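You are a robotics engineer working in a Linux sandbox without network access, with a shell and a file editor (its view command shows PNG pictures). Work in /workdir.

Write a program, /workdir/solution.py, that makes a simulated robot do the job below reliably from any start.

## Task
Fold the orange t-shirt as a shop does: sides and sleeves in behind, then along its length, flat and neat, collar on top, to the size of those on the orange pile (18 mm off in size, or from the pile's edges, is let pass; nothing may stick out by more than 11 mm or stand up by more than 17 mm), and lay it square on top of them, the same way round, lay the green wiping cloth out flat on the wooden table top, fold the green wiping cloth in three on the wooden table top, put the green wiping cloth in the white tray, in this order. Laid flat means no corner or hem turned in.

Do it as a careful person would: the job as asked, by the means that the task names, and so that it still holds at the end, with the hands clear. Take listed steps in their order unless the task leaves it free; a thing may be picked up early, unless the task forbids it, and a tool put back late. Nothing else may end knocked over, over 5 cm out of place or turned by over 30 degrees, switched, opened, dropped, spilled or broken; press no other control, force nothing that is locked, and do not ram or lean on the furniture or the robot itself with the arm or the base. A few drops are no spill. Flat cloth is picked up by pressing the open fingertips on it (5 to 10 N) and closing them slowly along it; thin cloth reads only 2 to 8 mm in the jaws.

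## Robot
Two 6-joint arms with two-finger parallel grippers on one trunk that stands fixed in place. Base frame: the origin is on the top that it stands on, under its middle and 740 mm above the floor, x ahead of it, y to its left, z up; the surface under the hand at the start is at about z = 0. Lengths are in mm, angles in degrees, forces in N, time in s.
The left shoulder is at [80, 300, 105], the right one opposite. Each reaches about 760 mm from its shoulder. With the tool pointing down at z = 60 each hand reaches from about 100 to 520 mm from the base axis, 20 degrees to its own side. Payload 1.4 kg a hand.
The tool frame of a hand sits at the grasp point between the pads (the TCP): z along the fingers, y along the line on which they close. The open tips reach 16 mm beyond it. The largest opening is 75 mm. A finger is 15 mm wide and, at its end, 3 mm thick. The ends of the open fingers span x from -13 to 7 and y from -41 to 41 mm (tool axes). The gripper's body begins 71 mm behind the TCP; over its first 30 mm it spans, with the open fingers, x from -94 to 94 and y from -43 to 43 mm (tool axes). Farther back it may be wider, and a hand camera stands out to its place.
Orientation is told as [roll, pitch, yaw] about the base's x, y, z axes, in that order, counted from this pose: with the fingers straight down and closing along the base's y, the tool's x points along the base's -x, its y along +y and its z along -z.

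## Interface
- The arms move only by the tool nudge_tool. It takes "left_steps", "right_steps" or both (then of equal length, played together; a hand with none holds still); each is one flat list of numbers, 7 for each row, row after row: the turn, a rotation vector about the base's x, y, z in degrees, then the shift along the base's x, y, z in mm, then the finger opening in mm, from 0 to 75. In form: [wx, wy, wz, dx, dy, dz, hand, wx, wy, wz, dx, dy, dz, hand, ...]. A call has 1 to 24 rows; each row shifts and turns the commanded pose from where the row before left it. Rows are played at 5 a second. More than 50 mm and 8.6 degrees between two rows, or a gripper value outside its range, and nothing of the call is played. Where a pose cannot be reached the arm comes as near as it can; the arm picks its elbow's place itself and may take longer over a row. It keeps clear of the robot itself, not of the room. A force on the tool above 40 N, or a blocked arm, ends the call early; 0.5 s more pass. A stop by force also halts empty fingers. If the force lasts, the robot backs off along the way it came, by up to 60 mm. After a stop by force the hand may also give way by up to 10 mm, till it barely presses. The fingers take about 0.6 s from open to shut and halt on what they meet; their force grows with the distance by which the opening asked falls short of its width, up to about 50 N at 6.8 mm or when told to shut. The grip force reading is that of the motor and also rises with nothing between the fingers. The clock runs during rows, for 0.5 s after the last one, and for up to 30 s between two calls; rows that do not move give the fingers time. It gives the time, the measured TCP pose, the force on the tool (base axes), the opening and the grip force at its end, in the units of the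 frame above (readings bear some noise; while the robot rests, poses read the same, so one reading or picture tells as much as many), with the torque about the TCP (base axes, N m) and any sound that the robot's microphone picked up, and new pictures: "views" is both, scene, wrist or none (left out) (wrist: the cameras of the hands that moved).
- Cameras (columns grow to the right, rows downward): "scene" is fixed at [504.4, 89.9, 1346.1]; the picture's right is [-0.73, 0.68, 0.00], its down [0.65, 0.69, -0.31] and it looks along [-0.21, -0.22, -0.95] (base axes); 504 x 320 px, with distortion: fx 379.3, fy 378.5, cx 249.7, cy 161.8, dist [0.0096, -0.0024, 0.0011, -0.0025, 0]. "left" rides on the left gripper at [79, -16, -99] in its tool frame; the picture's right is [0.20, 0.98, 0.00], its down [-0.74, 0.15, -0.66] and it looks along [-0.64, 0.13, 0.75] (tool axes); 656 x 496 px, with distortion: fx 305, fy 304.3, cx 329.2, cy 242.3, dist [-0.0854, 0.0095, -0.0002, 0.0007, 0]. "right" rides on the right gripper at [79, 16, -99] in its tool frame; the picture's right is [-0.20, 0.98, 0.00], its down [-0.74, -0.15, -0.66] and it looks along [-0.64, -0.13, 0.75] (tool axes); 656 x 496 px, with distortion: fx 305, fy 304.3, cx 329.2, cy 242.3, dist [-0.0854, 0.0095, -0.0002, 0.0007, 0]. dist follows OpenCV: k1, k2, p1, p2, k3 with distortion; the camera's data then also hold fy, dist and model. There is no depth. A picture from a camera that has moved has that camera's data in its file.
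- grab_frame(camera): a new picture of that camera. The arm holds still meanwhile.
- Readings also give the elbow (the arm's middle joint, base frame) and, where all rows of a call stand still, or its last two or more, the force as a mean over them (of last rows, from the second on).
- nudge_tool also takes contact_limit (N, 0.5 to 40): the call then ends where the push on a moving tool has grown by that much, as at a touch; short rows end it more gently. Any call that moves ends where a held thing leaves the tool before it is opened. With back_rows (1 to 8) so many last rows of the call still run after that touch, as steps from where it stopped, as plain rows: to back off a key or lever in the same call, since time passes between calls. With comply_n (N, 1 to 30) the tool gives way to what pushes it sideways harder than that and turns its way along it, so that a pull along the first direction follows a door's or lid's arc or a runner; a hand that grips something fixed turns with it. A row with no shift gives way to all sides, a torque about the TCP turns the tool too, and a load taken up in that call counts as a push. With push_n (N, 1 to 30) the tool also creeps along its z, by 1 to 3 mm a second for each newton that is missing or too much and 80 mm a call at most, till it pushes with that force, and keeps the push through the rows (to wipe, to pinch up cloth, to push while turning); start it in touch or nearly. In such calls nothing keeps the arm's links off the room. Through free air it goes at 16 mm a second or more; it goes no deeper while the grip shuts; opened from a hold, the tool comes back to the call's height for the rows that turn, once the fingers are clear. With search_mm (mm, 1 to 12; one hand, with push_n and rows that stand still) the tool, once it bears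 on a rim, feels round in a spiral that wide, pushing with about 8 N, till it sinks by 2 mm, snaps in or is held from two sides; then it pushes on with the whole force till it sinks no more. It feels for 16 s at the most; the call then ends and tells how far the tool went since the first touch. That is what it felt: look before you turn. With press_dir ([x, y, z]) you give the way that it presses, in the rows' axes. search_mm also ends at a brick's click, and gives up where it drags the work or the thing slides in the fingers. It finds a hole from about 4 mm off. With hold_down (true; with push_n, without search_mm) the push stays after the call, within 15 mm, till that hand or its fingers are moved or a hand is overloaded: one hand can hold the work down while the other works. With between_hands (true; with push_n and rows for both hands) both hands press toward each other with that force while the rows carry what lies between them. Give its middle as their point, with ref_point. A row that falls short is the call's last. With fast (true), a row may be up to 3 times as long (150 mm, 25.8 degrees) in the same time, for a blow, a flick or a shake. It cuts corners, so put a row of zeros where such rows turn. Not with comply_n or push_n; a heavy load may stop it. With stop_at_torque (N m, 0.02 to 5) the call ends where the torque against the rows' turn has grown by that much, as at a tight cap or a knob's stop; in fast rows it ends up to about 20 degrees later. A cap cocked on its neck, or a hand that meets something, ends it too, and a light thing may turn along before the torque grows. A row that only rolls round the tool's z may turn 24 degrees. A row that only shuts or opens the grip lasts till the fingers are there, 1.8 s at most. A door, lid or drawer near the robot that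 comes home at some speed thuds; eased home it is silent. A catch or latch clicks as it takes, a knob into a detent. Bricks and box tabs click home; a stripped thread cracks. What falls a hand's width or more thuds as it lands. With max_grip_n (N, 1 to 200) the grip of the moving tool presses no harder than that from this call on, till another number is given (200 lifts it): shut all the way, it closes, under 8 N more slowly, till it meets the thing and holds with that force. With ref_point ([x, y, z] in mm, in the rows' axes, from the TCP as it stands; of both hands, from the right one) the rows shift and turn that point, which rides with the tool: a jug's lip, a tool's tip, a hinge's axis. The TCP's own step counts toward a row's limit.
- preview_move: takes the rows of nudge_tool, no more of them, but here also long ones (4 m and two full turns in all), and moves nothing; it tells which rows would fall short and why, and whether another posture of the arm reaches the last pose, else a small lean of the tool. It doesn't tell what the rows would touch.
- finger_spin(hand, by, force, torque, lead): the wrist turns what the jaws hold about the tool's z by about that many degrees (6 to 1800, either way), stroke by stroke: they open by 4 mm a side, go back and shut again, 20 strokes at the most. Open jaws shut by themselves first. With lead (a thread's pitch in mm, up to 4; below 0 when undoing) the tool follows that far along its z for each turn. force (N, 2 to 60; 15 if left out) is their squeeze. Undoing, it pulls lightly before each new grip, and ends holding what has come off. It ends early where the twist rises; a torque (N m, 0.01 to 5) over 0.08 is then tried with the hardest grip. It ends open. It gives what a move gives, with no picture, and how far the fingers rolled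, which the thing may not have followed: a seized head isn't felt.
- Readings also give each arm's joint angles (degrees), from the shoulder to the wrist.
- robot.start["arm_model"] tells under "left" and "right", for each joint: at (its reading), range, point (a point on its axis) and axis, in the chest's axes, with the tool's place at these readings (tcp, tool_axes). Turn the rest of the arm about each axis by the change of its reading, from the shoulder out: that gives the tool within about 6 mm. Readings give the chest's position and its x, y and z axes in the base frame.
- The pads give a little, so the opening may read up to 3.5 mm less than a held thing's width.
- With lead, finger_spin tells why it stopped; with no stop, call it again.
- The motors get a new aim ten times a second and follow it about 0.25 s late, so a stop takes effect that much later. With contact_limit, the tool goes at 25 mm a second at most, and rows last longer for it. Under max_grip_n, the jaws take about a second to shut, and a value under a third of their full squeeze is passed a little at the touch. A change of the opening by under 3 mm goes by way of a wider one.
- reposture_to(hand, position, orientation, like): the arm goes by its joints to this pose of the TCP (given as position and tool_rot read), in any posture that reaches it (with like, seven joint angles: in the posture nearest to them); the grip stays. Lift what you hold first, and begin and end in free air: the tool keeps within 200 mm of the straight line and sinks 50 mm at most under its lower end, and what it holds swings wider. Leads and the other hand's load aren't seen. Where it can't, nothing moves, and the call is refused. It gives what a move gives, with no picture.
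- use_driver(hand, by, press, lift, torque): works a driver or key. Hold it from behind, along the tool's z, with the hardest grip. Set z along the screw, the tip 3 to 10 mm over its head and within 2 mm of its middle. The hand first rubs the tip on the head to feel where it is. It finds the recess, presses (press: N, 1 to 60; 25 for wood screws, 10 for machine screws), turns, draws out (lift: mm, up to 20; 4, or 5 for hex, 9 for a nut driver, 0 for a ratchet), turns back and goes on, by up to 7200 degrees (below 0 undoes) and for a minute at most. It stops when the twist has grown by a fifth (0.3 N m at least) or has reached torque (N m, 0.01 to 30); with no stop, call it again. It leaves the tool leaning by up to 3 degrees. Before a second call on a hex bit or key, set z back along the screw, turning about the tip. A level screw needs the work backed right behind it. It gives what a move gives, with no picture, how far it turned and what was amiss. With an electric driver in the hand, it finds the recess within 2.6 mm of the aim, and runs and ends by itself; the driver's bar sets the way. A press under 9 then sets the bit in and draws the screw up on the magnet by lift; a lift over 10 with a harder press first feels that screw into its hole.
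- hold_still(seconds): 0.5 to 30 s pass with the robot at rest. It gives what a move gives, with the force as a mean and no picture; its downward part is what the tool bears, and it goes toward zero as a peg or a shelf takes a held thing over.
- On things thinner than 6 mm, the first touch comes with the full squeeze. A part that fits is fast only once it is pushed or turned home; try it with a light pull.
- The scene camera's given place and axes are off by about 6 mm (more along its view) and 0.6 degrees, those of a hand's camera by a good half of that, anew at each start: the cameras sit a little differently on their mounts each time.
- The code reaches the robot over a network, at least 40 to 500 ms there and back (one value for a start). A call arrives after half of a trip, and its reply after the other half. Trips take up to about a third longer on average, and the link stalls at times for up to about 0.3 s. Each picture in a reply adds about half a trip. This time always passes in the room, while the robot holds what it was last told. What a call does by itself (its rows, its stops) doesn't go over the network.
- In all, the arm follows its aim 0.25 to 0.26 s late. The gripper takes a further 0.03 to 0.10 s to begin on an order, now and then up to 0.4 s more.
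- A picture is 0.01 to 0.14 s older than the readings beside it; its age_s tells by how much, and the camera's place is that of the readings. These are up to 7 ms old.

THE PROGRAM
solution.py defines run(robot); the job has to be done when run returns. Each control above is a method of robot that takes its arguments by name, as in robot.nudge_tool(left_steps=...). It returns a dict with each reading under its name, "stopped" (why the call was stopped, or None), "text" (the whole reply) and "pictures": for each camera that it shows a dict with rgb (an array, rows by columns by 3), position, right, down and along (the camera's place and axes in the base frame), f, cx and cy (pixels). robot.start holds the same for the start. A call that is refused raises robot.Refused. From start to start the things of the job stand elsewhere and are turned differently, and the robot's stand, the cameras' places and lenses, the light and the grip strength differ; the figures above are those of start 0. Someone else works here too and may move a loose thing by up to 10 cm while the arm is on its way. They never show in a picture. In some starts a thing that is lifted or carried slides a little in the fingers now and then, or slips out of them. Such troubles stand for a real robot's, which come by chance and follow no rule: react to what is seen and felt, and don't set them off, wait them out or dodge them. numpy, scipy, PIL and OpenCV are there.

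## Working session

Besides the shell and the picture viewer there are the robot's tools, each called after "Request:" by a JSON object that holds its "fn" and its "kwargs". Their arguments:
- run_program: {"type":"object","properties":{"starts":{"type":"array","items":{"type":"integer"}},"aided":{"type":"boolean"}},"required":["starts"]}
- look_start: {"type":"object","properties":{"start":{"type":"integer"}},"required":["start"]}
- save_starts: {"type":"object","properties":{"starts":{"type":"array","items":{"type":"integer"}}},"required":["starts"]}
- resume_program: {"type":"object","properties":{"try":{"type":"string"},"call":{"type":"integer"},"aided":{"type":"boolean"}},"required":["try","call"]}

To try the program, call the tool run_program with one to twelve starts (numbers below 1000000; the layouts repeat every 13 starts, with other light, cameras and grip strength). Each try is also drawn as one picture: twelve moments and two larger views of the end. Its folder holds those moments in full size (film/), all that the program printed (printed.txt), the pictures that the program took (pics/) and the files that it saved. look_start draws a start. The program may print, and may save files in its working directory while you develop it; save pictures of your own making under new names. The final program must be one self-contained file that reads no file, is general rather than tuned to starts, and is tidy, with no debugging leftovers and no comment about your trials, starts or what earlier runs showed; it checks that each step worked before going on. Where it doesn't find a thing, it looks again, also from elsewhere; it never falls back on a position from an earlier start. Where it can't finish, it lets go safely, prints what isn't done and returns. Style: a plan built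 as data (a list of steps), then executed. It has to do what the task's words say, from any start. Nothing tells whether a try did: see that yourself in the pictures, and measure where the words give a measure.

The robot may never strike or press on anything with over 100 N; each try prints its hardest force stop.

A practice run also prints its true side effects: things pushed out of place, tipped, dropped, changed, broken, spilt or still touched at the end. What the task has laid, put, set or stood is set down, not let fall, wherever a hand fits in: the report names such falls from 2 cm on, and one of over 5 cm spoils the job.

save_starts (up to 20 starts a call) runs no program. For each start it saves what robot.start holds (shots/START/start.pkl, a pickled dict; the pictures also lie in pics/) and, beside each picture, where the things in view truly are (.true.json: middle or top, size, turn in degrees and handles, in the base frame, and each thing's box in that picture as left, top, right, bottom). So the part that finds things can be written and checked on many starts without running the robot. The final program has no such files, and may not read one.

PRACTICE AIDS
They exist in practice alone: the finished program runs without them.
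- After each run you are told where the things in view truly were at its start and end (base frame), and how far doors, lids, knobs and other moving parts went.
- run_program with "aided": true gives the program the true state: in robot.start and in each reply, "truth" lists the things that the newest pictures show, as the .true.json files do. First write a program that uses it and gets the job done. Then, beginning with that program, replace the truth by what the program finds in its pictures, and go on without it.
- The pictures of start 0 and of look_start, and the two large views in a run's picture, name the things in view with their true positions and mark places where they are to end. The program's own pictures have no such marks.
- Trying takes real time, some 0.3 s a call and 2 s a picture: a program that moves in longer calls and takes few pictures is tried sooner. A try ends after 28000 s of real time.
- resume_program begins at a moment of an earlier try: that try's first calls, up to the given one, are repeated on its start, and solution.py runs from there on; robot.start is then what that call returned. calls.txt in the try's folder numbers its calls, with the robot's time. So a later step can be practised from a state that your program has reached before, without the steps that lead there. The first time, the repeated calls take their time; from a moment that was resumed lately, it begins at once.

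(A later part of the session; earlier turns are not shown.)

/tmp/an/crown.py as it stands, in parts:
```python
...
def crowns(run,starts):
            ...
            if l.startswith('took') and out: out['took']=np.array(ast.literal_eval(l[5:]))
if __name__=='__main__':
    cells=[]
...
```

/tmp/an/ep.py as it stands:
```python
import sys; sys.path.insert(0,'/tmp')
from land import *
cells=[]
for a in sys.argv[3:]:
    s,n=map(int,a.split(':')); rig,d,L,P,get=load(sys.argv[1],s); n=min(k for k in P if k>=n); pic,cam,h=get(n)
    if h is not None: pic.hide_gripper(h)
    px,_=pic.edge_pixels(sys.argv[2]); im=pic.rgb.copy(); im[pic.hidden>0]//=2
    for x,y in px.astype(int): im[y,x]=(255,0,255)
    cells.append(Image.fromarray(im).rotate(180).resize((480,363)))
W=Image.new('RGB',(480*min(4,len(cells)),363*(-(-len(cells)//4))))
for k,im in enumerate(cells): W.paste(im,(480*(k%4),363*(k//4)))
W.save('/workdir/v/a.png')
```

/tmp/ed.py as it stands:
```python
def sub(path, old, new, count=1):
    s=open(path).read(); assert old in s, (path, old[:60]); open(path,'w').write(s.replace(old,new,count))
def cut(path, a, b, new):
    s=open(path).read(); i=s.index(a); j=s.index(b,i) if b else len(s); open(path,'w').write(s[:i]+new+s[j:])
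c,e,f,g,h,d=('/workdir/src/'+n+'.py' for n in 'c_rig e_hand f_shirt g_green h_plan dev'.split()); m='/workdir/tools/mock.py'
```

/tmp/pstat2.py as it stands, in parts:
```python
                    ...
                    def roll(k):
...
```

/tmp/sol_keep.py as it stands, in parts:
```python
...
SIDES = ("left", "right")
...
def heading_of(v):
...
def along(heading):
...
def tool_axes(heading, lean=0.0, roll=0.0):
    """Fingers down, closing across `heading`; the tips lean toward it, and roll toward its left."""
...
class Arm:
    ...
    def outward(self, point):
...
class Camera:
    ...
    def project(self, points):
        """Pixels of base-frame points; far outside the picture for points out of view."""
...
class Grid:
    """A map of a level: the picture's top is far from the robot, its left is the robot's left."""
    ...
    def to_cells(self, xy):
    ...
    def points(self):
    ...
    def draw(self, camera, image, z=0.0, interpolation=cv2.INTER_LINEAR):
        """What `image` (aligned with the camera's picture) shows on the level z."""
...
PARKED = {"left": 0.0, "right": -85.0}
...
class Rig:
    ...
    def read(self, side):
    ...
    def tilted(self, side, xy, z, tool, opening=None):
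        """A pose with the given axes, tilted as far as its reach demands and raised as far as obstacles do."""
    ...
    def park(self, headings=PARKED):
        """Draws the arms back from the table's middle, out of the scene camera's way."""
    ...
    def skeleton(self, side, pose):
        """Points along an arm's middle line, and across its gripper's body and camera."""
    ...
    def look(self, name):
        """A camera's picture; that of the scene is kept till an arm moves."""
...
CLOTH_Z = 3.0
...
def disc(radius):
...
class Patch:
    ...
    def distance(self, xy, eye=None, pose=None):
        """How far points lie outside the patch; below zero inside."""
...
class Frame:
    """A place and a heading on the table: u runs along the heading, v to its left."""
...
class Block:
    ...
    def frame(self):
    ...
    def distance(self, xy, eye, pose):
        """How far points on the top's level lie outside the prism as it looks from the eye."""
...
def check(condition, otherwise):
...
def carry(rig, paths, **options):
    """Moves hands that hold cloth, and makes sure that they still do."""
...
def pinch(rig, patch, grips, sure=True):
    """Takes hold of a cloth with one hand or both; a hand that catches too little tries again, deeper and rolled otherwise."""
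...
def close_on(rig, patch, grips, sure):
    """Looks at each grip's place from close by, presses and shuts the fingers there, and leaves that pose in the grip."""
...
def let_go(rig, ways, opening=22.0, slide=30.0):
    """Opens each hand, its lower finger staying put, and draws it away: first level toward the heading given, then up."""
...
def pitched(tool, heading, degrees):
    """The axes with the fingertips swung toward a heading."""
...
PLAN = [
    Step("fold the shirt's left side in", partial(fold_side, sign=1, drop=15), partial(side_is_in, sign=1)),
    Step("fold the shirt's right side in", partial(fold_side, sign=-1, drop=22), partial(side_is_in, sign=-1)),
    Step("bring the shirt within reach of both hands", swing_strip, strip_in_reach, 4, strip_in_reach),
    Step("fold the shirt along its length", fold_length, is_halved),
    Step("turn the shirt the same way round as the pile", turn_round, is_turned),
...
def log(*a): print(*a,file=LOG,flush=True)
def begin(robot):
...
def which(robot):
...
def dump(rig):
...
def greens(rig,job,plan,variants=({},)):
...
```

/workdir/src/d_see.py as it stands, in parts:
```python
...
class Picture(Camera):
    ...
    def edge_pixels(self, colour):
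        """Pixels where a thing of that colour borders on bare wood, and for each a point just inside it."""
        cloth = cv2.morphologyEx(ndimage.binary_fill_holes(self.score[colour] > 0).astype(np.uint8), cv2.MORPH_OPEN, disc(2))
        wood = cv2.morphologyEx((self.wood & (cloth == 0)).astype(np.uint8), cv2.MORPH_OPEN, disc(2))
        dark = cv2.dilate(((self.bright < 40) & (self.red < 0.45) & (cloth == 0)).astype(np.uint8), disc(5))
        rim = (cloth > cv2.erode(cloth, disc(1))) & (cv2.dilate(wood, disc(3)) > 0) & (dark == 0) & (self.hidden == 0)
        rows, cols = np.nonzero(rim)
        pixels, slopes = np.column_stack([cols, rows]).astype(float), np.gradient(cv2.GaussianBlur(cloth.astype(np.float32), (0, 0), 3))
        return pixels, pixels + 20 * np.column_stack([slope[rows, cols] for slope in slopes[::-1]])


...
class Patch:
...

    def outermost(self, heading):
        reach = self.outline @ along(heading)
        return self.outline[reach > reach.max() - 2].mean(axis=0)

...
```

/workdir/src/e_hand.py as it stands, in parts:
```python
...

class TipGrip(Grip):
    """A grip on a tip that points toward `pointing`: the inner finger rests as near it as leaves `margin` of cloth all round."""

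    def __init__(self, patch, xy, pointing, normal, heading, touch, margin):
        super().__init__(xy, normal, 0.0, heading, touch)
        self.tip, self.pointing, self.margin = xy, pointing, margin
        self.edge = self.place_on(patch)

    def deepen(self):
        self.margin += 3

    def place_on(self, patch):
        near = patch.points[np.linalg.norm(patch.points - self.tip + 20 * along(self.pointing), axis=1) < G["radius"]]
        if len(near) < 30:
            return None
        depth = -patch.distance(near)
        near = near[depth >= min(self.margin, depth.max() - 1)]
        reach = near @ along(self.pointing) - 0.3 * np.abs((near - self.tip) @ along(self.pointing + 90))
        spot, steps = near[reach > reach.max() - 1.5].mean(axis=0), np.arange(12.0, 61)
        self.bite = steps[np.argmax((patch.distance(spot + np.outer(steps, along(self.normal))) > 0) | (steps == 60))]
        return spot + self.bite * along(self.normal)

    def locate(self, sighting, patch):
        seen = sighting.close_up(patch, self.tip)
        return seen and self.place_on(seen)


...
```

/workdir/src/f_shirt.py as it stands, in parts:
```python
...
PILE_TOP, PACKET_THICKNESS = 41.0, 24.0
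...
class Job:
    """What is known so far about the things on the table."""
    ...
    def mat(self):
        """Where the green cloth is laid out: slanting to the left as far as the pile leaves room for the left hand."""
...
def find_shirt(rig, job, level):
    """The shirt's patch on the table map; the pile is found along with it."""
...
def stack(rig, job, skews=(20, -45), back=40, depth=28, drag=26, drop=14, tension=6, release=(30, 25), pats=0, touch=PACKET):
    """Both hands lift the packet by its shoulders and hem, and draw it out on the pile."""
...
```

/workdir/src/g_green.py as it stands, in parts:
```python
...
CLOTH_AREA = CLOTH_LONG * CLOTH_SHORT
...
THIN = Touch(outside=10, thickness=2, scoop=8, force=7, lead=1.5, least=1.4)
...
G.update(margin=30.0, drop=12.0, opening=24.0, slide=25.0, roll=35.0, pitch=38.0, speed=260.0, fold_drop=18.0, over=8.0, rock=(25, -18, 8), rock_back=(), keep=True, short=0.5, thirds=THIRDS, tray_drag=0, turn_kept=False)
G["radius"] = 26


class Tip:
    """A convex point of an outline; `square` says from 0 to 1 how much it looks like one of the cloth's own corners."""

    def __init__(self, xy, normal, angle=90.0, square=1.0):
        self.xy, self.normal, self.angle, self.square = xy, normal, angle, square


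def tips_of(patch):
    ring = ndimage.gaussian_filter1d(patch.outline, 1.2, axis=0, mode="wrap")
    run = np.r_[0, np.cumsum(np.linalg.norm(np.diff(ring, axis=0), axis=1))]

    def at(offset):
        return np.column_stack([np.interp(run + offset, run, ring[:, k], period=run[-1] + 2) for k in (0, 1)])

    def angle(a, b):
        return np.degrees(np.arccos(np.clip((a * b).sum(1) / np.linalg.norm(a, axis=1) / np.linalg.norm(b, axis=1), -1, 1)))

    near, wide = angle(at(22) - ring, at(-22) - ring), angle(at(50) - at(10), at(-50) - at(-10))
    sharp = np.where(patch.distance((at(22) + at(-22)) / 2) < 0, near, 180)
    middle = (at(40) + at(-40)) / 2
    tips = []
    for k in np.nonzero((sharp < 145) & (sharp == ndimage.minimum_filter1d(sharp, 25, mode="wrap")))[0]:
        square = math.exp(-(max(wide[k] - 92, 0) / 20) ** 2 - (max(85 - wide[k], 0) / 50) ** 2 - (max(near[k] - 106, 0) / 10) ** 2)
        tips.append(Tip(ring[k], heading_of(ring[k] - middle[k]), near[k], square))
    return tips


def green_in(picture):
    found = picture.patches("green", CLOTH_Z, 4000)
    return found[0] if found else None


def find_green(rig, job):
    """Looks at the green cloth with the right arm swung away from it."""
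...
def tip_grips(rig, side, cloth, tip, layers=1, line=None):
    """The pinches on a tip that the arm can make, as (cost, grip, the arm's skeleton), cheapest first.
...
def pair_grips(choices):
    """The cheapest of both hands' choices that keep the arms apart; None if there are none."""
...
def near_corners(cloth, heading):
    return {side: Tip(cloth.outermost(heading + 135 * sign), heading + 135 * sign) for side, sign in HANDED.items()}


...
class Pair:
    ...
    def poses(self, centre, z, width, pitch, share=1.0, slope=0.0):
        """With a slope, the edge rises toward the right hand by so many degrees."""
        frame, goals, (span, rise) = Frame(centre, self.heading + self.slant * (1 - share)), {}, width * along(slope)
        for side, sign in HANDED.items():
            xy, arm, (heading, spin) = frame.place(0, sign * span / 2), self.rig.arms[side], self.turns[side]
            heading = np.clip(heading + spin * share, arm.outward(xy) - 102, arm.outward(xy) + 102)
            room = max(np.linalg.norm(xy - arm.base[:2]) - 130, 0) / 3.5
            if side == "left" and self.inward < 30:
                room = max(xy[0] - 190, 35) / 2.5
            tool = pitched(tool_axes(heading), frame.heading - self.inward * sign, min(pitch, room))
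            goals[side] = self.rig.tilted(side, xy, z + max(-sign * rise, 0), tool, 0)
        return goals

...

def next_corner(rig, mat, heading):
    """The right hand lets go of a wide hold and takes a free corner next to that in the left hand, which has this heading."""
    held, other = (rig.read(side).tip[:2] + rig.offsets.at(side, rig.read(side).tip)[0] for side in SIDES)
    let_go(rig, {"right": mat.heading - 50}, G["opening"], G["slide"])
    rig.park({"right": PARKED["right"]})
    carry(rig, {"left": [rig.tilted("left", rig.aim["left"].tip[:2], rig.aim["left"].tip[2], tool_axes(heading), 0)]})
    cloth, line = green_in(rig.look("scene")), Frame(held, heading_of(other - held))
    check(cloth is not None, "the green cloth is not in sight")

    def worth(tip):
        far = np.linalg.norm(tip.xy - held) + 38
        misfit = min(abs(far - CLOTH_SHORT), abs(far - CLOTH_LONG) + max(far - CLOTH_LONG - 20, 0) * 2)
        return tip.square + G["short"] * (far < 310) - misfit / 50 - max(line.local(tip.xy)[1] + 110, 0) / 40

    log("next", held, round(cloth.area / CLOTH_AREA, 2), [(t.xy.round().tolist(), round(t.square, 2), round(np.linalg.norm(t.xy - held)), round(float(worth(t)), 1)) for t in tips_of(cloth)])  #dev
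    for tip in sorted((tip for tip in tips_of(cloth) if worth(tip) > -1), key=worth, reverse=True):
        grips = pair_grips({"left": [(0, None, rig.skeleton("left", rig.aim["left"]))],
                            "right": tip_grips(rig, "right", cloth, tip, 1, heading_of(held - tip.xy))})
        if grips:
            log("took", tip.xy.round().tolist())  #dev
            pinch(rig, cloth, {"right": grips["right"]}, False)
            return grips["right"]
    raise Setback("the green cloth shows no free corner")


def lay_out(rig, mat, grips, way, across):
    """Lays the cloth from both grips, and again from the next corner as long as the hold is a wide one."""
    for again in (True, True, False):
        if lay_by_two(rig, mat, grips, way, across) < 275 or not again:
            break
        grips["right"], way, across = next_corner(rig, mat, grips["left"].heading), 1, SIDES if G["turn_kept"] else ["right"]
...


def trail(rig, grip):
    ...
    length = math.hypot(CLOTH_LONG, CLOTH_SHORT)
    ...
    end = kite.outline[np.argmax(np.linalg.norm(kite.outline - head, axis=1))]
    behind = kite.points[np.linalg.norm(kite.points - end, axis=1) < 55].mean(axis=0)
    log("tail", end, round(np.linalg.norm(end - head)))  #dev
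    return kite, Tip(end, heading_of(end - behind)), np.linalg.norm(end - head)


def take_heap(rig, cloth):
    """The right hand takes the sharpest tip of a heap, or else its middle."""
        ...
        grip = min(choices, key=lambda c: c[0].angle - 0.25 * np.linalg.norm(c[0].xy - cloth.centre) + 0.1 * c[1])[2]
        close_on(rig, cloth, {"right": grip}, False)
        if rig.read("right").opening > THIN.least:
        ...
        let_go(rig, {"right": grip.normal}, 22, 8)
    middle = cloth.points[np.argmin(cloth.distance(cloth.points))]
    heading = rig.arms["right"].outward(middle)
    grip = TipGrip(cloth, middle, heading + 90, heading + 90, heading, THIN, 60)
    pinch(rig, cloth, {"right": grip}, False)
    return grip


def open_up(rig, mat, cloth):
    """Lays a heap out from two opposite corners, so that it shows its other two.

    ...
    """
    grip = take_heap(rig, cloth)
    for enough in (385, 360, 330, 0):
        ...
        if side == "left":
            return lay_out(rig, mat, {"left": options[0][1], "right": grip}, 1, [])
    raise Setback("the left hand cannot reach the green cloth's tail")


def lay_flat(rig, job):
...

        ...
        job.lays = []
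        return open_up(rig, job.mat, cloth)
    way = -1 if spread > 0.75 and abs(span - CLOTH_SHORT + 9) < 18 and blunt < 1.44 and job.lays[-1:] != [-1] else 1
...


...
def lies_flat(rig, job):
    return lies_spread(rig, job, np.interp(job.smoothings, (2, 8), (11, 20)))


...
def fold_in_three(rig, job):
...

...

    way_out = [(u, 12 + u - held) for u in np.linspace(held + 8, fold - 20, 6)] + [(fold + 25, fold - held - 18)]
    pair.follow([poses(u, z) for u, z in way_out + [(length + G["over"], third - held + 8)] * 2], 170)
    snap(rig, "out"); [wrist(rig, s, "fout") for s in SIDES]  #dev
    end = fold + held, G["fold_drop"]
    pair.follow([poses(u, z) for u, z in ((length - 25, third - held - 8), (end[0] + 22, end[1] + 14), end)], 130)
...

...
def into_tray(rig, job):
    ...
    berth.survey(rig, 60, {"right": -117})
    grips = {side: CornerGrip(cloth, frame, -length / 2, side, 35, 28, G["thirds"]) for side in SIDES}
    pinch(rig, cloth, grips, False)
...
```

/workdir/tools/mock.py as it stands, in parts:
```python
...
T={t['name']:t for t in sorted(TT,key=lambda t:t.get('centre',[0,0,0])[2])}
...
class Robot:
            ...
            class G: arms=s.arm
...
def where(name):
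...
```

View /workdir/v/a.png

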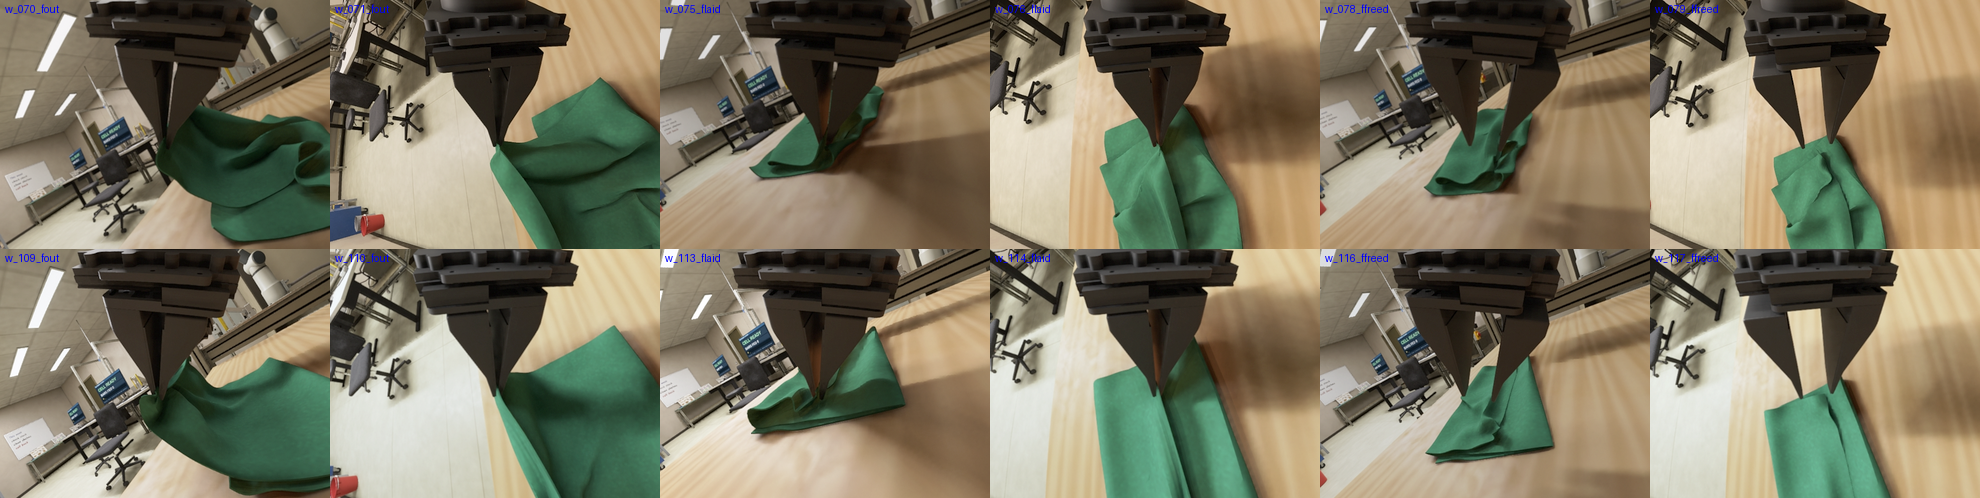

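```bash
cd /workdir; cp -r src old/src_023; cat > /tmp/p1.py <<'E'
exec(open('/tmp/ed.py').read())
sub(d,'''        wood = cv2.morphologyEx((self.wood & (cloth == 0)).astype(np.uint8), cv2.MORPH_OPEN, disc(2))
        dark = cv2.dilate(((self.bright < 40) & (self.red < 0.45) & (cloth == 0)).astype(np.uint8), disc(5))
''','''        wood = self.wood | ((colour == "green") & (self.red > 0.2) & (self.yellow > 0.1))
        wood = cv2.morphologyEx((wood & (cloth == 0)).astype(np.uint8), cv2.MORPH_OPEN, disc(2))
        dark = cv2.dilate(((self.bright < 40) & (self.red < 0.45) & (cloth == 0)).astype(np.uint8), disc(5)) * (colour != "green")
''')
sub(d,'''    def outermost(self, heading):''','''    def bays(self):
        """The hollows of the outline: for each its depth, its innermost point and the two points between which it lies."""
        ends, count = np.sort(spatial.ConvexHull(self.outline).vertices), len(self.outline)
        for first, last in zip(ends, np.roll(ends, -1)):
            shore = self.outline[(first + np.arange((last - first) % count + 1)) % count]
            depths = np.abs(Frame(shore[0], heading_of(shore[-1] - shore[0])).local(shore)[:, 1])
            yield depths.max(), shore[np.argmax(depths)], shore[[0, -1]]

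    def outermost(self, heading):''')
cut(g,'class Tip:','def green_in','''class Tip:
    """A convex point of an outline, and the heading in which it points."""

    def __init__(self, patch, xy, normal=None):
        behind = patch.points[np.linalg.norm(patch.points - xy, axis=1) < 55].mean(axis=0)
        self.xy, self.normal = xy, heading_of(xy - behind) if normal is None else normal


def tips_of(patch):
    """The tips of an outline with their angles."""
    ring = ndimage.gaussian_filter1d(patch.outline, 1.2, axis=0, mode="wrap")
    back, ahead = np.roll(ring, 10, axis=0) - ring, np.roll(ring, -10, axis=0) - ring
    cosines = (back * ahead).sum(axis=1) / np.linalg.norm(back, axis=1) / np.linalg.norm(ahead, axis=1)
    angles = np.where(patch.distance(ring + (back + ahead) / 2) < 0, np.degrees(np.arccos(np.clip(cosines, -1, 1))), 180)
    sharpest = (angles < 145) & (angles == ndimage.minimum_filter1d(angles, 25, mode="wrap"))
    return [(Tip(patch, xy), angle) for xy, angle in zip(ring[sharpest], angles[sharpest])]


def hem_across(picture, cloth, start, heading):
    """How clearly a thin dark line runs over the cloth, from near `start` and about along `heading`."""
    shade, best = np.log(cv2.GaussianBlur(picture.rgb[..., 1].astype(np.float32), (0, 0), 0.6) + 6), 0.0
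    local = np.stack(np.meshgrid(np.arange(18, 110, 2.0), np.arange(-20, 21, 1.5)), axis=-1)
    for swing in range(-20, 21, 2):
        xy = (start + local @ Frame(start, heading + swing).axes).reshape(-1, 2)
        pixels = picture.project(np.column_stack([xy, np.full(len(xy), CLOTH_Z)]))
        strips = ndimage.uniform_filter1d(ndimage.map_coordinates(shade, pixels.T[::-1], order=1).reshape(local.shape[:2]), 7, axis=1)
        inside = cloth.distance(xy).reshape(strips.shape) < -5
        dips = (np.minimum(strips[:-8], strips[8:]) - strips[4:-4]) * (inside[:-8] & inside[8:])
        best = max(best, np.percentile(dips, 40, axis=1).max())
    return best


''')
sub(g,'{side: Tip(cloth.outermost(heading + 135 * sign), heading + 135 * sign) for','{side: Tip(cloth, cloth.outermost(heading + 135 * sign), heading + 135 * sign) for')
sub(g,'''            if side == "left" and self.inward < 30:
                room = max(xy[0] - 190, 35) / 2.5
            tool = pitched(tool_axes(heading), frame.heading - self.inward * sign, min(pitch, room))
''','''            toward = frame.heading - self.inward * sign
            if self.inward < 30 and side == "left":
                room = max(xy[0] - 190, 35) / 2.5
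            elif self.inward < 30:
                toward = min(toward, arm.outward(xy) + 28)
            tool = pitched(tool_axes(heading), toward, min(pitch, room))
''')
cut(g,'def next_corner','def lay_out','''def free_corner(picture, cloth, line):
    """The corner to take next, of a cloth that was laid from the origin and the far end of `line`.

    Laid from a diagonal, it lies doubled and shows two tips. Only the upper one opens it; its hem runs on over the lower layer.
    """
    if cloth.area > 0.6 * CLOTH_AREA:
        return Tip(cloth, cloth.outermost(line.heading - 135), line.heading - 135)
    bays = [bay for bay in cloth.bays() if bay[0] > 12 and line.local(bay[2])[:, 1].max() < -70]
    if not bays:
        xy = cloth.outermost(line.heading - 90)
        check(line.local(xy)[1] < -90, "the green cloth shows no free corner")
        return Tip(cloth, xy)
    _, notch, tips = max(bays, key=lambda bay: bay[0])
    log("hems", [(line.local(xy).round().tolist(), round(1000 * hem_across(picture, cloth, notch, heading_of(notch - xy)))) for xy in tips])  #dev
    return Tip(cloth, max(tips, key=lambda xy: hem_across(picture, cloth, notch, heading_of(notch - xy)) - 2e-5 * line.local(xy)[0]))


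def next_corner(rig, mat, heading):
    """The right hand lets go of a wide hold and takes a free corner next to that in the left hand, which has this heading."""
    held, other = (rig.read(side).tip[:2] + rig.offsets.at(side, rig.read(side).tip)[0] for side in SIDES)
    let_go(rig, {"right": mat.heading - 50}, G["opening"], G["slide"])
    rig.park({"right": PARKED["right"]})
    carry(rig, {"left": [rig.tilted("left", rig.aim["left"].tip[:2], rig.aim["left"].tip[2], tool_axes(heading), 0)]})
    picture = rig.look("scene")
    cloth = green_in(picture)
    check(cloth is not None, "the green cloth is not in sight")
    log("next", held, round(cloth.area / CLOTH_AREA, 2), other)  #dev
    tip = free_corner(picture, cloth, Frame(held, heading_of(other - held)))
    grips = pair_grips({"left": [(0, None, rig.skeleton("left", rig.aim["left"]))],
                        "right": tip_grips(rig, "right", cloth, tip, 1, heading_of(held - tip.xy))})
    check(grips, "the green cloth's free corner is out of reach")
    log("took", tip.xy.round().tolist())  #dev
    pinch(rig, cloth, {"right": grips["right"]}, False)
    return grips["right"]


''')
sub(g,'for again in (True, True, False):','for again in (True, True, True, False):')
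sub(g,'''    behind = kite.points[np.linalg.norm(kite.points - end, axis=1) < 55].mean(axis=0)
''','')
sub(g,'Tip(end, heading_of(end - behind))','Tip(kite, end)')
cut(g,'def take_heap','        close_on(rig, cloth, {"right": grip}, False)','''def take_heap(rig, cloth, tray):
    """The right hand takes the sharpest tip of a heap, or else its middle; it keeps away from the tray's rim."""
    def from_rim(xy):
        return np.abs((np.abs(tray.frame.local(xy)) - [tray.length / 2, tray.width / 2]).max(axis=-1)) if tray else 999

    choices = [(angle - 0.25 * np.linalg.norm(tip.xy - cloth.centre) + 0.1 * cost, grip) for tip, angle in tips_of(cloth)
               if tip.xy[1] > -700 and from_rim(tip.xy) > 100 for cost, grip, _ in tip_grips(rig, "right", cloth, tip, 3)[:1]]
    if choices:
        grip = min(choices, key=lambda choice: choice[0])[1]
''')
sub(g,'middle = cloth.points[np.argmin(cloth.distance(cloth.points))]','middle = cloth.points[np.argmax(np.minimum(-cloth.distance(cloth.points), from_rim(cloth.points) - 35))]')
sub(g,'''    grip = TipGrip(cloth, middle, heading + 90, heading + 90, heading, THIN, 60)
''','''    grip = MiddleGrip(middle + 22 * along(heading + 90), heading + 90, 44, heading, THIN)
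''')
sub(e,'class TipGrip(Grip):','''class MiddleGrip(Grip):
    """A grip with both fingers on the cloth."""

    def locate(self, sighting, patch):
        return self.edge


class TipGrip(Grip):''')
sub(g,'def open_up(rig, mat, cloth):','def open_up(rig, job, cloth):')
sub(g,'grip = take_heap(rig, cloth)','grip = take_heap(rig, cloth, job.tray)')
sub(g,'return lay_out(rig, mat, {"left"','return lay_out(rig, job.mat, {"left"')
sub(g,'open_up(rig, job.mat, cloth)','open_up(rig, job, cloth)')
sub(g,'''    way_out = [(u, 12 + u - held) for u in np.linspace(held + 8, fold - 20, 6)] + [(fold + 25, fold - held - 18)]''',
'''    crest = fold + G["crest"]
    way_out = [(u, 12 + u - held) for u in np.linspace(held + 8, crest - 20, 6)] + [(crest + 25, crest - held - 18)]''')
sub(g,'end = fold + held, G["fold_drop"]','end = fold + held + G["back"], G["fold_drop"]')
sub(g,'G["radius"] = 26','G.update(radius=26, crest=12, back=-4, side=0, rock=())')
sub(g,'(2, 8), (11, 20)','(1, 5), (12, 20)')
sub(g,'side, 35, 28, G["thirds"]','side, 40, 28, G["thirds"]')
sub(e,'''        near = near[depth >= min(self.margin, depth.max() - 1)]
''','''        if G["side"]:
            depth = np.minimum(depth + G["side"], np.where(patch.distance(near + (self.margin + 2) * along(self.normal)) < 0, 99, depth))
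        near = near[depth >= min(self.margin, depth.max() - 1)]
''')
E
python3 /tmp/p1.py; cat tools/mk.sh; cat tools/mock.py | head -80; grep -n "tray" src/f_shirt.py
```

```text
#!/bin/bash
# mk.sh starts... : build, then mock
cd /workdir; tools/build.sh a_kin.py b_cam.py c_rig.py d_see.py e_hand.py f_shirt.py g_green.py h_plan.py dev.py ${DRV:-e16.py}
cp solution.py /tmp/sol_keep.py; sed -i -E 's/lay_flat, lies_flat, [0-9]+,/lay_flat, lies_flat, 5,/' solution.py
for s in "$@"; do timeout 280 python3 tools/mock.py $s 2>&1 | tail -5; grep -E "${PAT:-!!|SETBACK|LEFT}" /tmp/mock/log.txt | grep -v "{'lowleft': [-0-9]*}" | cut -c1-230 | head -${N:-24}; done
cp /tmp/sol_keep.py solution.py
"""kinematic mock: python3 tools/mock.py START ; cloth states are scripted by step name"""
import sys,os,pickle,json,numpy as np,cv2,time
os.makedirs('/tmp/mock',exist_ok=True); os.chdir('/tmp/mock'); os.system('rm -f /tmp/mock/*')
S={}; exec(open('/workdir/solution.py').read(),S); globals().update({k:v for k,v in S.items() if not k.startswith('__')})
n=int(sys.argv[1]); start=pickle.load(open(f'/workdir/shots/{n}/start.pkl','rb')); TT=json.load(open(f'/workdir/shots/{n}/pics/000_scene.true.json'))['things']
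T={t['name']:t for t in sorted(TT,key=lambda t:t.get('centre',[0,0,0])[2])}
HALF=np.array([(3,0),(0,30),(-11,60),(1,82),(11,113),(37,170),(88,257),(106,278),(203,222),(197,184),(484,182)],float)
mir=lambda h:np.vstack([h,h[::-1]*[1,-1]]); put=lambda F,p:F.origin+np.array(p,float)@F.axes
neck=np.array(T['orange t-shirt']['neck'][:2]); F0=Frame(neck,0)
STRIP=np.array([(3,0),(-11,60),(8,100),(484,102)],float); box=lambda a,b:[(-a/2,-b/2),(-a/2,b/2),(a/2,b/2),(a/2,-b/2)]
P=T['folded orange t-shirt']; PF=Frame(P['centre'][:2],P['yaw']-90); W=T['white tray']; WF=Frame(W['centre'][:2],W['yaw'])
gc=np.array(T['green wiping cloth']['centre'][:2])
class World:
    shirt=put(F0,mir(HALF)); green=gc+np.array([(-125,10),(-40,70),(50,60),(85,-35),(20,-105),(-35,-65)]); F=F0; gz=3; sz=3; k=0
w=World()
def render(cam):
    c=Camera(cam); im=np.zeros(c.rgb.shape,np.uint8); im[:]=(170,140,100)
    def poly(p,z,col,z0=None):
        p=np.vstack([np.linspace(a,b,12) for a,b in zip(p,np.roll(p,-1,0))])
        q=c.project(np.column_stack([p,np.full(len(p),z)]))
        if z0 is not None: q=np.vstack([q,c.project(np.column_stack([p,np.full(len(p),z0)]))])
        q=q[q[:,0]>-5000]
        if len(q)>2:
            q=(q*16).astype(np.int32); cv2.fillPoly(im,[cv2.convexHull(q) if z0 is not None else q],col,shift=4)
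    poly(put(WF,box(310,180)),25,(190,188,182),0); poly(put(PF,mir(np.array(PILE_OUTLINE,float))),33,(180,90,35),6)
    if w.shirt is not None: poly(w.shirt,w.sz,(200,112,58))
    poly(w.green,w.gz,(50,110,75)); return dict(cam,rgb=cv2.GaussianBlur(im,(0,0),.7))
class Robot:
    class Refused(Exception): pass
    def __init__(s):
        s.start=start; s.r={k:v for k,v in start.items() if k!='pictures'}; s.r['stopped']=None; s.r['text']=''
        s.arm={d:Arm(d,start) for d in SIDES}; s.tcp={d:np.array(start[d+'_position']) for d in SIDES}; s.w={d:75 for d in SIDES}
        s.R={d:Rotation.from_euler('xyz',start[d+'_tool_rot'],degrees=True).as_matrix()@FINGERS_DOWN for d in SIDES}; s.worst={}
    def slack(s):
        v=s.tcp['left']+s.R['left']@TIP-s.tcp['right']-s.R['right']@TIP; L=where('lay_by_two'); lim=190 if not L else 390 if not L['across'] else 330 if L['pair'].width>290 else 190
        return unit(v)*max(np.linalg.norm(v)-lim,0) if where('lay_by_two') and max(s.w.values())<1 and s.tcp['right'][2]>150 else 0
    def out(s):
        for d in SIDES:
            tcp=s.tcp[d].copy(); tcp[2]+=max(0,2-(tcp+s.R[d]@TIP)[2])
            s.r[d+'_position']=tcp+(s.slack() if d=='right' else 0); s.r[d+'_tool_rot']=Rotation.from_matrix(s.R[d]@FINGERS_DOWN).as_euler('xyz',degrees=True); s.r[d+'_grip_width']=max(s.w[d],4.5)
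        return dict(s.r)
    def nudge_tool(s,left_steps=None,right_steps=None,fast=False,**kw):
        st={d:np.reshape(v,(-1,7)) for d,v in (('left',left_steps),('right',right_steps)) if v}; N=len(next(iter(st.values()))); assert N<=24; msg={}
        was=getattr(s,'pin',False)
        for k in range(N):
            for d,t in st.items():
                r=t[k]; f=3 if fast else 1; assert np.linalg.norm(r[:3])<=8.6*f and np.linalg.norm(r[3:6])<=50*f,(d,k,r)
                s.tcp[d]=s.tcp[d]+r[3:6]; s.R[d]=Rotation.from_rotvec(r[:3],degrees=True).as_matrix()@s.R[d]; s.w[d]=r[6]
                p=Pose(s.tcp[d]+s.R[d]@TIP,s.R[d]); q,m=s.arm[d].solve(p.tip,p.tool)
                if m<.5 or abs(q[5])>118: msg['limit'+d]=(q.round(),round(m))
                if clearance(p)<12: msg['low'+d]=round(clearance(p))
                pts=p.tcp+HULL@p.tool.T; ins=(np.abs(PF.local(pts[:,:2]))<[125,110]).all(1)
                if p.tip[2]<120 and where('follow') and d=='left' and k==N-1 and p.tip[2]>34: msg['raised']=p.tip.round().tolist()
                if ins.any() and pts[ins,2].min()<(72 if w.shirt is None else 45): msg['pile'+d]=(round(pts[ins,2].min()),p.tip.round().tolist(),PF.local(pts[ins,:2])[np.argmin(pts[ins,2])].round().tolist())
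            if pts[:,1].max()>440: msg['wall']=round(pts[:,1].max())
            class G: arms=s.arm
            g=spatial.distance.cdist(*[Rig.skeleton(G,d,Pose(s.tcp[d]+s.R[d]@TIP,s.R[d])) for d in SIDES]).min()
            if g<118 and g<msg.get('gap',999): msg['gap']=round(g); msg['at']=[(s.tcp[d]+s.R[d]@TIP).round().tolist() for d in SIDES]+[s.R['left'][:,2].round(2).tolist()]
        if msg: S['log']('   !!',msg)
        s.r['clock']+=N*.2+.7
        script(s)
        return s.out()
    def reposture_to(s,**kw): return s.out()
    def grab_frame(s,camera):
        cam=dict(start['pictures'][camera]); r=s.out()
        if camera in SIDES:
            g=1 if camera=='right' else -1; R=s.R[camera]
            cam['position']=r[camera+'_position']+R@[79,16*g,-99]; cam['right']=R@[-0.2028*g,0.9792,0]; cam['down']=R@[-0.7390,-0.1531*g,-0.6561]; cam['along']=R@[-0.6425,-0.1331*g,0.7547]
        r['pictures']={camera:render(cam)}; return r
def where(name):
    f=sys._getframe()
    while f:
        if f.f_code.co_name==name: return f.f_locals
        f=f.f_back
def script(r):
    MAT=where('execute')['job'].mat if where('execute') and where('execute')['job'].pile.pose is not None else None
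    L=where('fold_side')
    if L and where('carry'): w.shirt=put(F0,np.vstack([STRIP,(HALF if L['sign']>0 else STRIP)[::-1]*[1,-1]]))
    L=where('swing_strip')
    if L: G=L['goal']; w.F=Frame(G.place(11,0),G.heading); w.shirt=put(w.F,mir(STRIP)); w.sz=9
19:        self.shirt_at = self.axis = self.green_at = self.tray = NoneTraceback (most recent call last):
  File "/tmp/p1.py", line 2, in <module>
    sub(d,'''        wood = cv2.morphologyEx((self.wood & (cloth == 0)).astype(np.uint8), cv2.MORPH_OPEN, disc(2))
    ~~~^^^^^^^^^^^^^^^^^^^^^^^^^^^^^^^^^^^^^^^^^^^^^^^^^^^^^^^^^^^^^^^^^^^^^^^^^^^^^^^^^^^^^^^^^^^^^^^^^^^^^^^^^^^
            dark = cv2.dilate(((self.bright < 40) & (self.red < 0.45) & (cloth == 0)).astype(np.uint8), disc(5))
            ^^^^^^^^^^^^^^^^^^^^^^^^^^^^^^^^^^^^^^^^^^^^^^^^^^^^^^^^^^^^^^^^^^^^^^^^^^^^^^^^^^^^^^^^^^^^^^^^^^^^
    ...<2 lines>...
            dark = cv2.dilate(((self.bright < 40) & (self.red < 0.45) & (cloth == 0)).astype(np.uint8), disc(5)) * (colour != "green")
            ^^^^^^^^^^^^^^^^^^^^^^^^^^^^^^^^^^^^^^^^^^^^^^^^^^^^^^^^^^^^^^^^^^^^^^^^^^^^^^^^^^^^^^^^^^^^^^^^^^^^^^^^^^^^^^^^^^^^^^^^^^
    ''')
    ^^^^
  File "<string>", line 2, in sub
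AssertionError: ('/workdir/src/dev.py', '        wood = cv2.morphologyEx((self.wood & (cloth == 0)).a')
```

```bash
cd /workdir; sed -i "s#^exec(open('/tmp/ed.py').read())#exec(open('/tmp/ed.py').read()); d='/workdir/src/d_see.py'#; s#np.where(patch.distance(near + (self.margin + 2) \* along(self.normal)) < 0, 99, depth))#self.margin - patch.distance(near + self.margin * along(self.normal)))#" /tmp/p1.py; python3 /tmp/p1.py; sed -n 80,120p tools/mock.py; cat > src/e16.py <<'E'


def run(robot):
    global SEE
    rig=begin(robot); n=which(robot); job=Job(); BUDGET[0]=1150
    W=[{},dict(side=10),dict(turn_kept=True),dict(rock=(25,-18,8)),dict(side=10,turn_kept=True),dict(side=6,crest=20)]
    find_shirt(rig,job,3); dump(rig); rig.obstacles[job.pile]=PILE_TOP+40
    plan=PLAN[6:]
    greens(rig,job,plan,[W[n%6]])
E
python3 /tmp/an/ep.py 023 green 2:101 4:230 2:63 5:197
```

```text
    if L: G=L['goal']; w.F=Frame(G.place(11,0),G.heading); w.shirt=put(w.F,mir(STRIP)); w.sz=9
    if where('fold_length') and where('let_go'): w.shirt=put(Frame(w.F.place(365,0),w.F.heading),box(244,212)); w.sz=13
    if where('turn_round') and where('slide'): w.shirt=put(Frame((452,min(-180,P['centre'][1]-315)),11),box(244,212))
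    if where('stack') and where('let_go'): w.shirt=put(PF,box(244,212)); w.sz=54
    if where('dump'): w.shirt=None
    if where('trail') and where('carry') and r.tcp['right'][2]<50:
        w.green=np.array([(275,-595),(230,-380),(310,-250 if w.k==0 else -175),(350,-370)]); w.k+=1
    L=where('lay_by_two')
    if L and r.tcp['right'][2]<60 and where('follow') and 'heights' in L:
        w.green=put(MAT,np.array([(-136,30),(70,165),(80,-60),(70,-285),(-136,-150),(-95,-60)])@Frame((0,0),13).axes+[76,0]) if not L['across'] else put(Frame(MAT.place(42,-45),MAT.heading+13),box(240,378)) if L['width']>280 else put(Frame(MAT.place(40,0),MAT.heading),box(340,245)) if L['way']>0 else put(MAT,box(376,246))
        if L['way']>0 and not where('open_up'):
            w.b=getattr(w,'b',0)+1
            if w.b==1: w.green=put(Frame(MAT.place(40,0),MAT.heading),[(-170,-60),(-170,122),(185,122),(185,-122),(-100,-122)])
    if where('fold_in_three') and where('let_go'): w.green=put(Frame(MAT.place(123,0),MAT.heading),box(128,245))
    if where('draw_near'): w.green=put(Frame(MAT.place(-88,45),0),box(128,245))
    if where('into_tray') and where('let_go'): w.green=put(WF,box(245,128))
r=Robot(); t=time.process_time(); S['run'](r); print('clock',r.r['clock'],'cpu',time.process_time()-t)
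```

View /workdir/v/a.png

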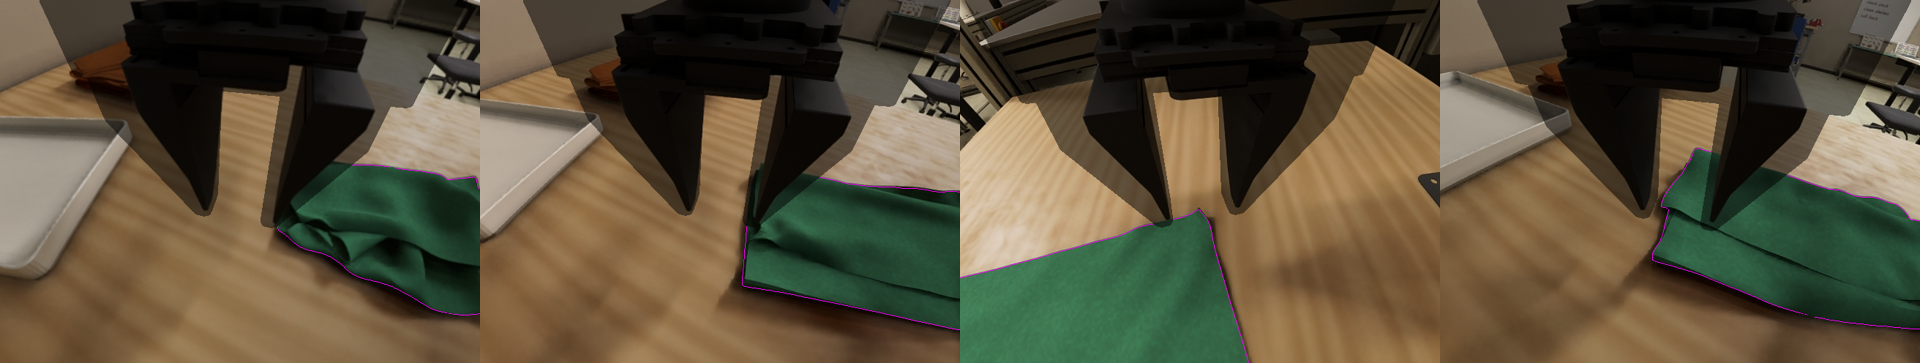

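```bash
cd /workdir; cat > /tmp/an/crown4.py <<'E'
src=open('/tmp/an/crown.py').read().split("if __name__")[0].replace('wd>355','wd>0'); exec(src)
log=lambda *a:None
cells=[]
for c in crowns(sys.argv[1],[int(a) for a in sys.argv[2:]]):
    pic,_,_=c['get'](c['n']); cloth=green_in(pic); held=c['held']; line=Frame(held,-68)
    G_=Grid((230,730),(-560,-60),3.2)
    g=G_.draw(pic,pic.rgb[...,1].astype(np.float32),3,cv2.INTER_CUBIC); m=G_.draw(pic,pic.score['green'],3)>0
    med=np.median(g[m]); im=Image.fromarray(np.clip((g/med-1)*400+128,0,255).astype(np.uint8)).convert('RGB'); D=ImageDraw.Draw(im)
    D.text((3,3),f"{c['s']} {c['n']} {cloth.area/CLOTH_AREA:.2f}",fill=(255,0,0))
    try:
        t=free_corner(pic,cloth,line); (x,y),(x2,y2)=G_.to_cells(np.array([t.xy,t.xy+40*along(t.normal)])); D.ellipse([x-5,y-5,x+5,y+5],outline=(0,0,255)); D.line([x,y,x2,y2],fill=(0,0,255))
    except Setback: pass
    cells.append(im)
w,h=cells[0].size; cols=12; W=Image.new('RGB',(w*cols,h*(-(-len(cells)//cols))))
for k,im in enumerate(cells): W.paste(im,(w*(k%cols),h*(k//cols)))
W.save('/workdir/v/a.png'); print(W.size)
E
python3 /tmp/an/crown4.py 023 0 1 2 3 4 5 6 7 8 9 10 11; N=12 tools/mk.sh 0 3
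```

```text
(1872, 780)
built
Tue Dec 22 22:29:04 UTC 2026
clock 184.7 cpu 7.177288135
   !! {'raised': [629.0, -118.0, 49.0]}
   !! {'raised': [636.0, -133.0, 107.0]}
LEFT [] wall 7
clock 190.20000000000002 cpu 7.2814035
   !! {'raised': [534.0, -129.0, 46.0]}
   !! {'raised': [642.0, -149.0, 88.0]}
   !! {'raised': [542.0, -166.0, 74.0]}
LEFT [] wall 7
```

View /workdir/v/a.png

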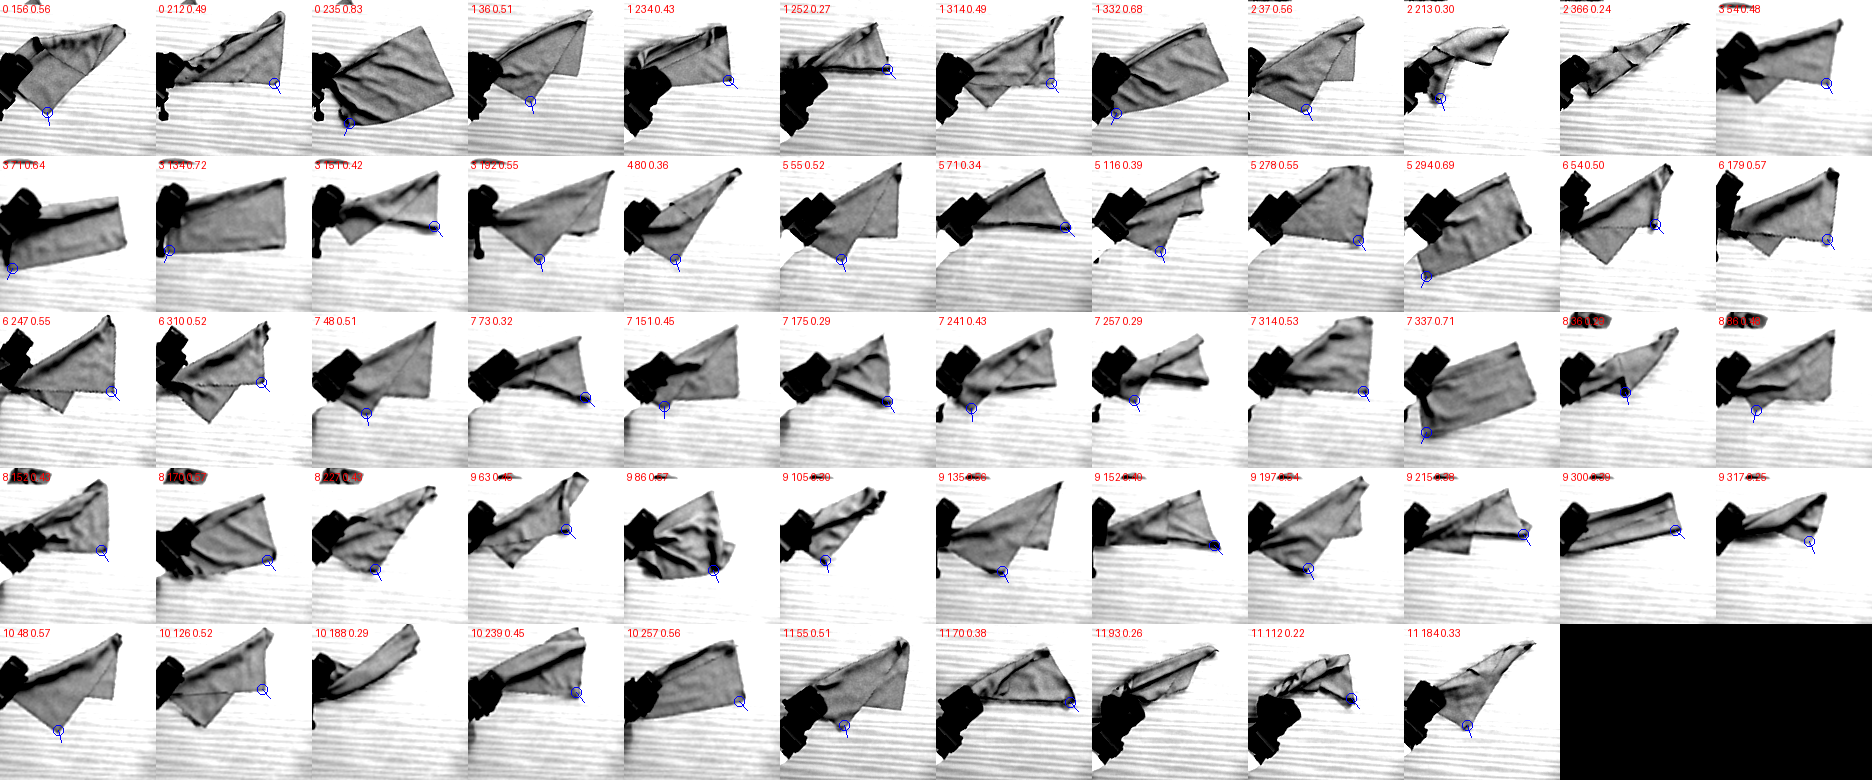

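```bash
cd /workdir; cat > /tmp/p2.py <<'E'
exec(open('/tmp/ed.py').read())
sub(g,'def free_corner(picture, cloth, line):','def free_corner(picture, cloth, held, other):')
sub(g,'of a cloth that was laid from the origin and the far end of `line`.','of a cloth that was laid from a wide hold at these two points.')
sub(g,'''    if cloth.area > 0.6 * CLOTH_AREA:
''','''    line, spread = Frame(held, heading_of(other - held)), cloth.area / CLOTH_AREA
    check(spread > 0.3, "the green cloth is twisted")
    if spread > (0.61 if np.linalg.norm(other - held) > 350 else 0.54):
''')
sub(g,'free_corner(picture, cloth, Frame(held, heading_of(other - held)))','free_corner(picture, cloth, held, other)')
E
python3 /tmp/p2.py; N=12 tools/mk.sh 1
```

```text
built
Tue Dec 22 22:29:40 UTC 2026
clock 183.09999999999997 cpu 6.818392632999999
   !! {'raised': [617.0, -95.0, 39.0]}
   !! {'raised': [615.0, -97.0, 109.0]}
LEFT [] wall 7
```

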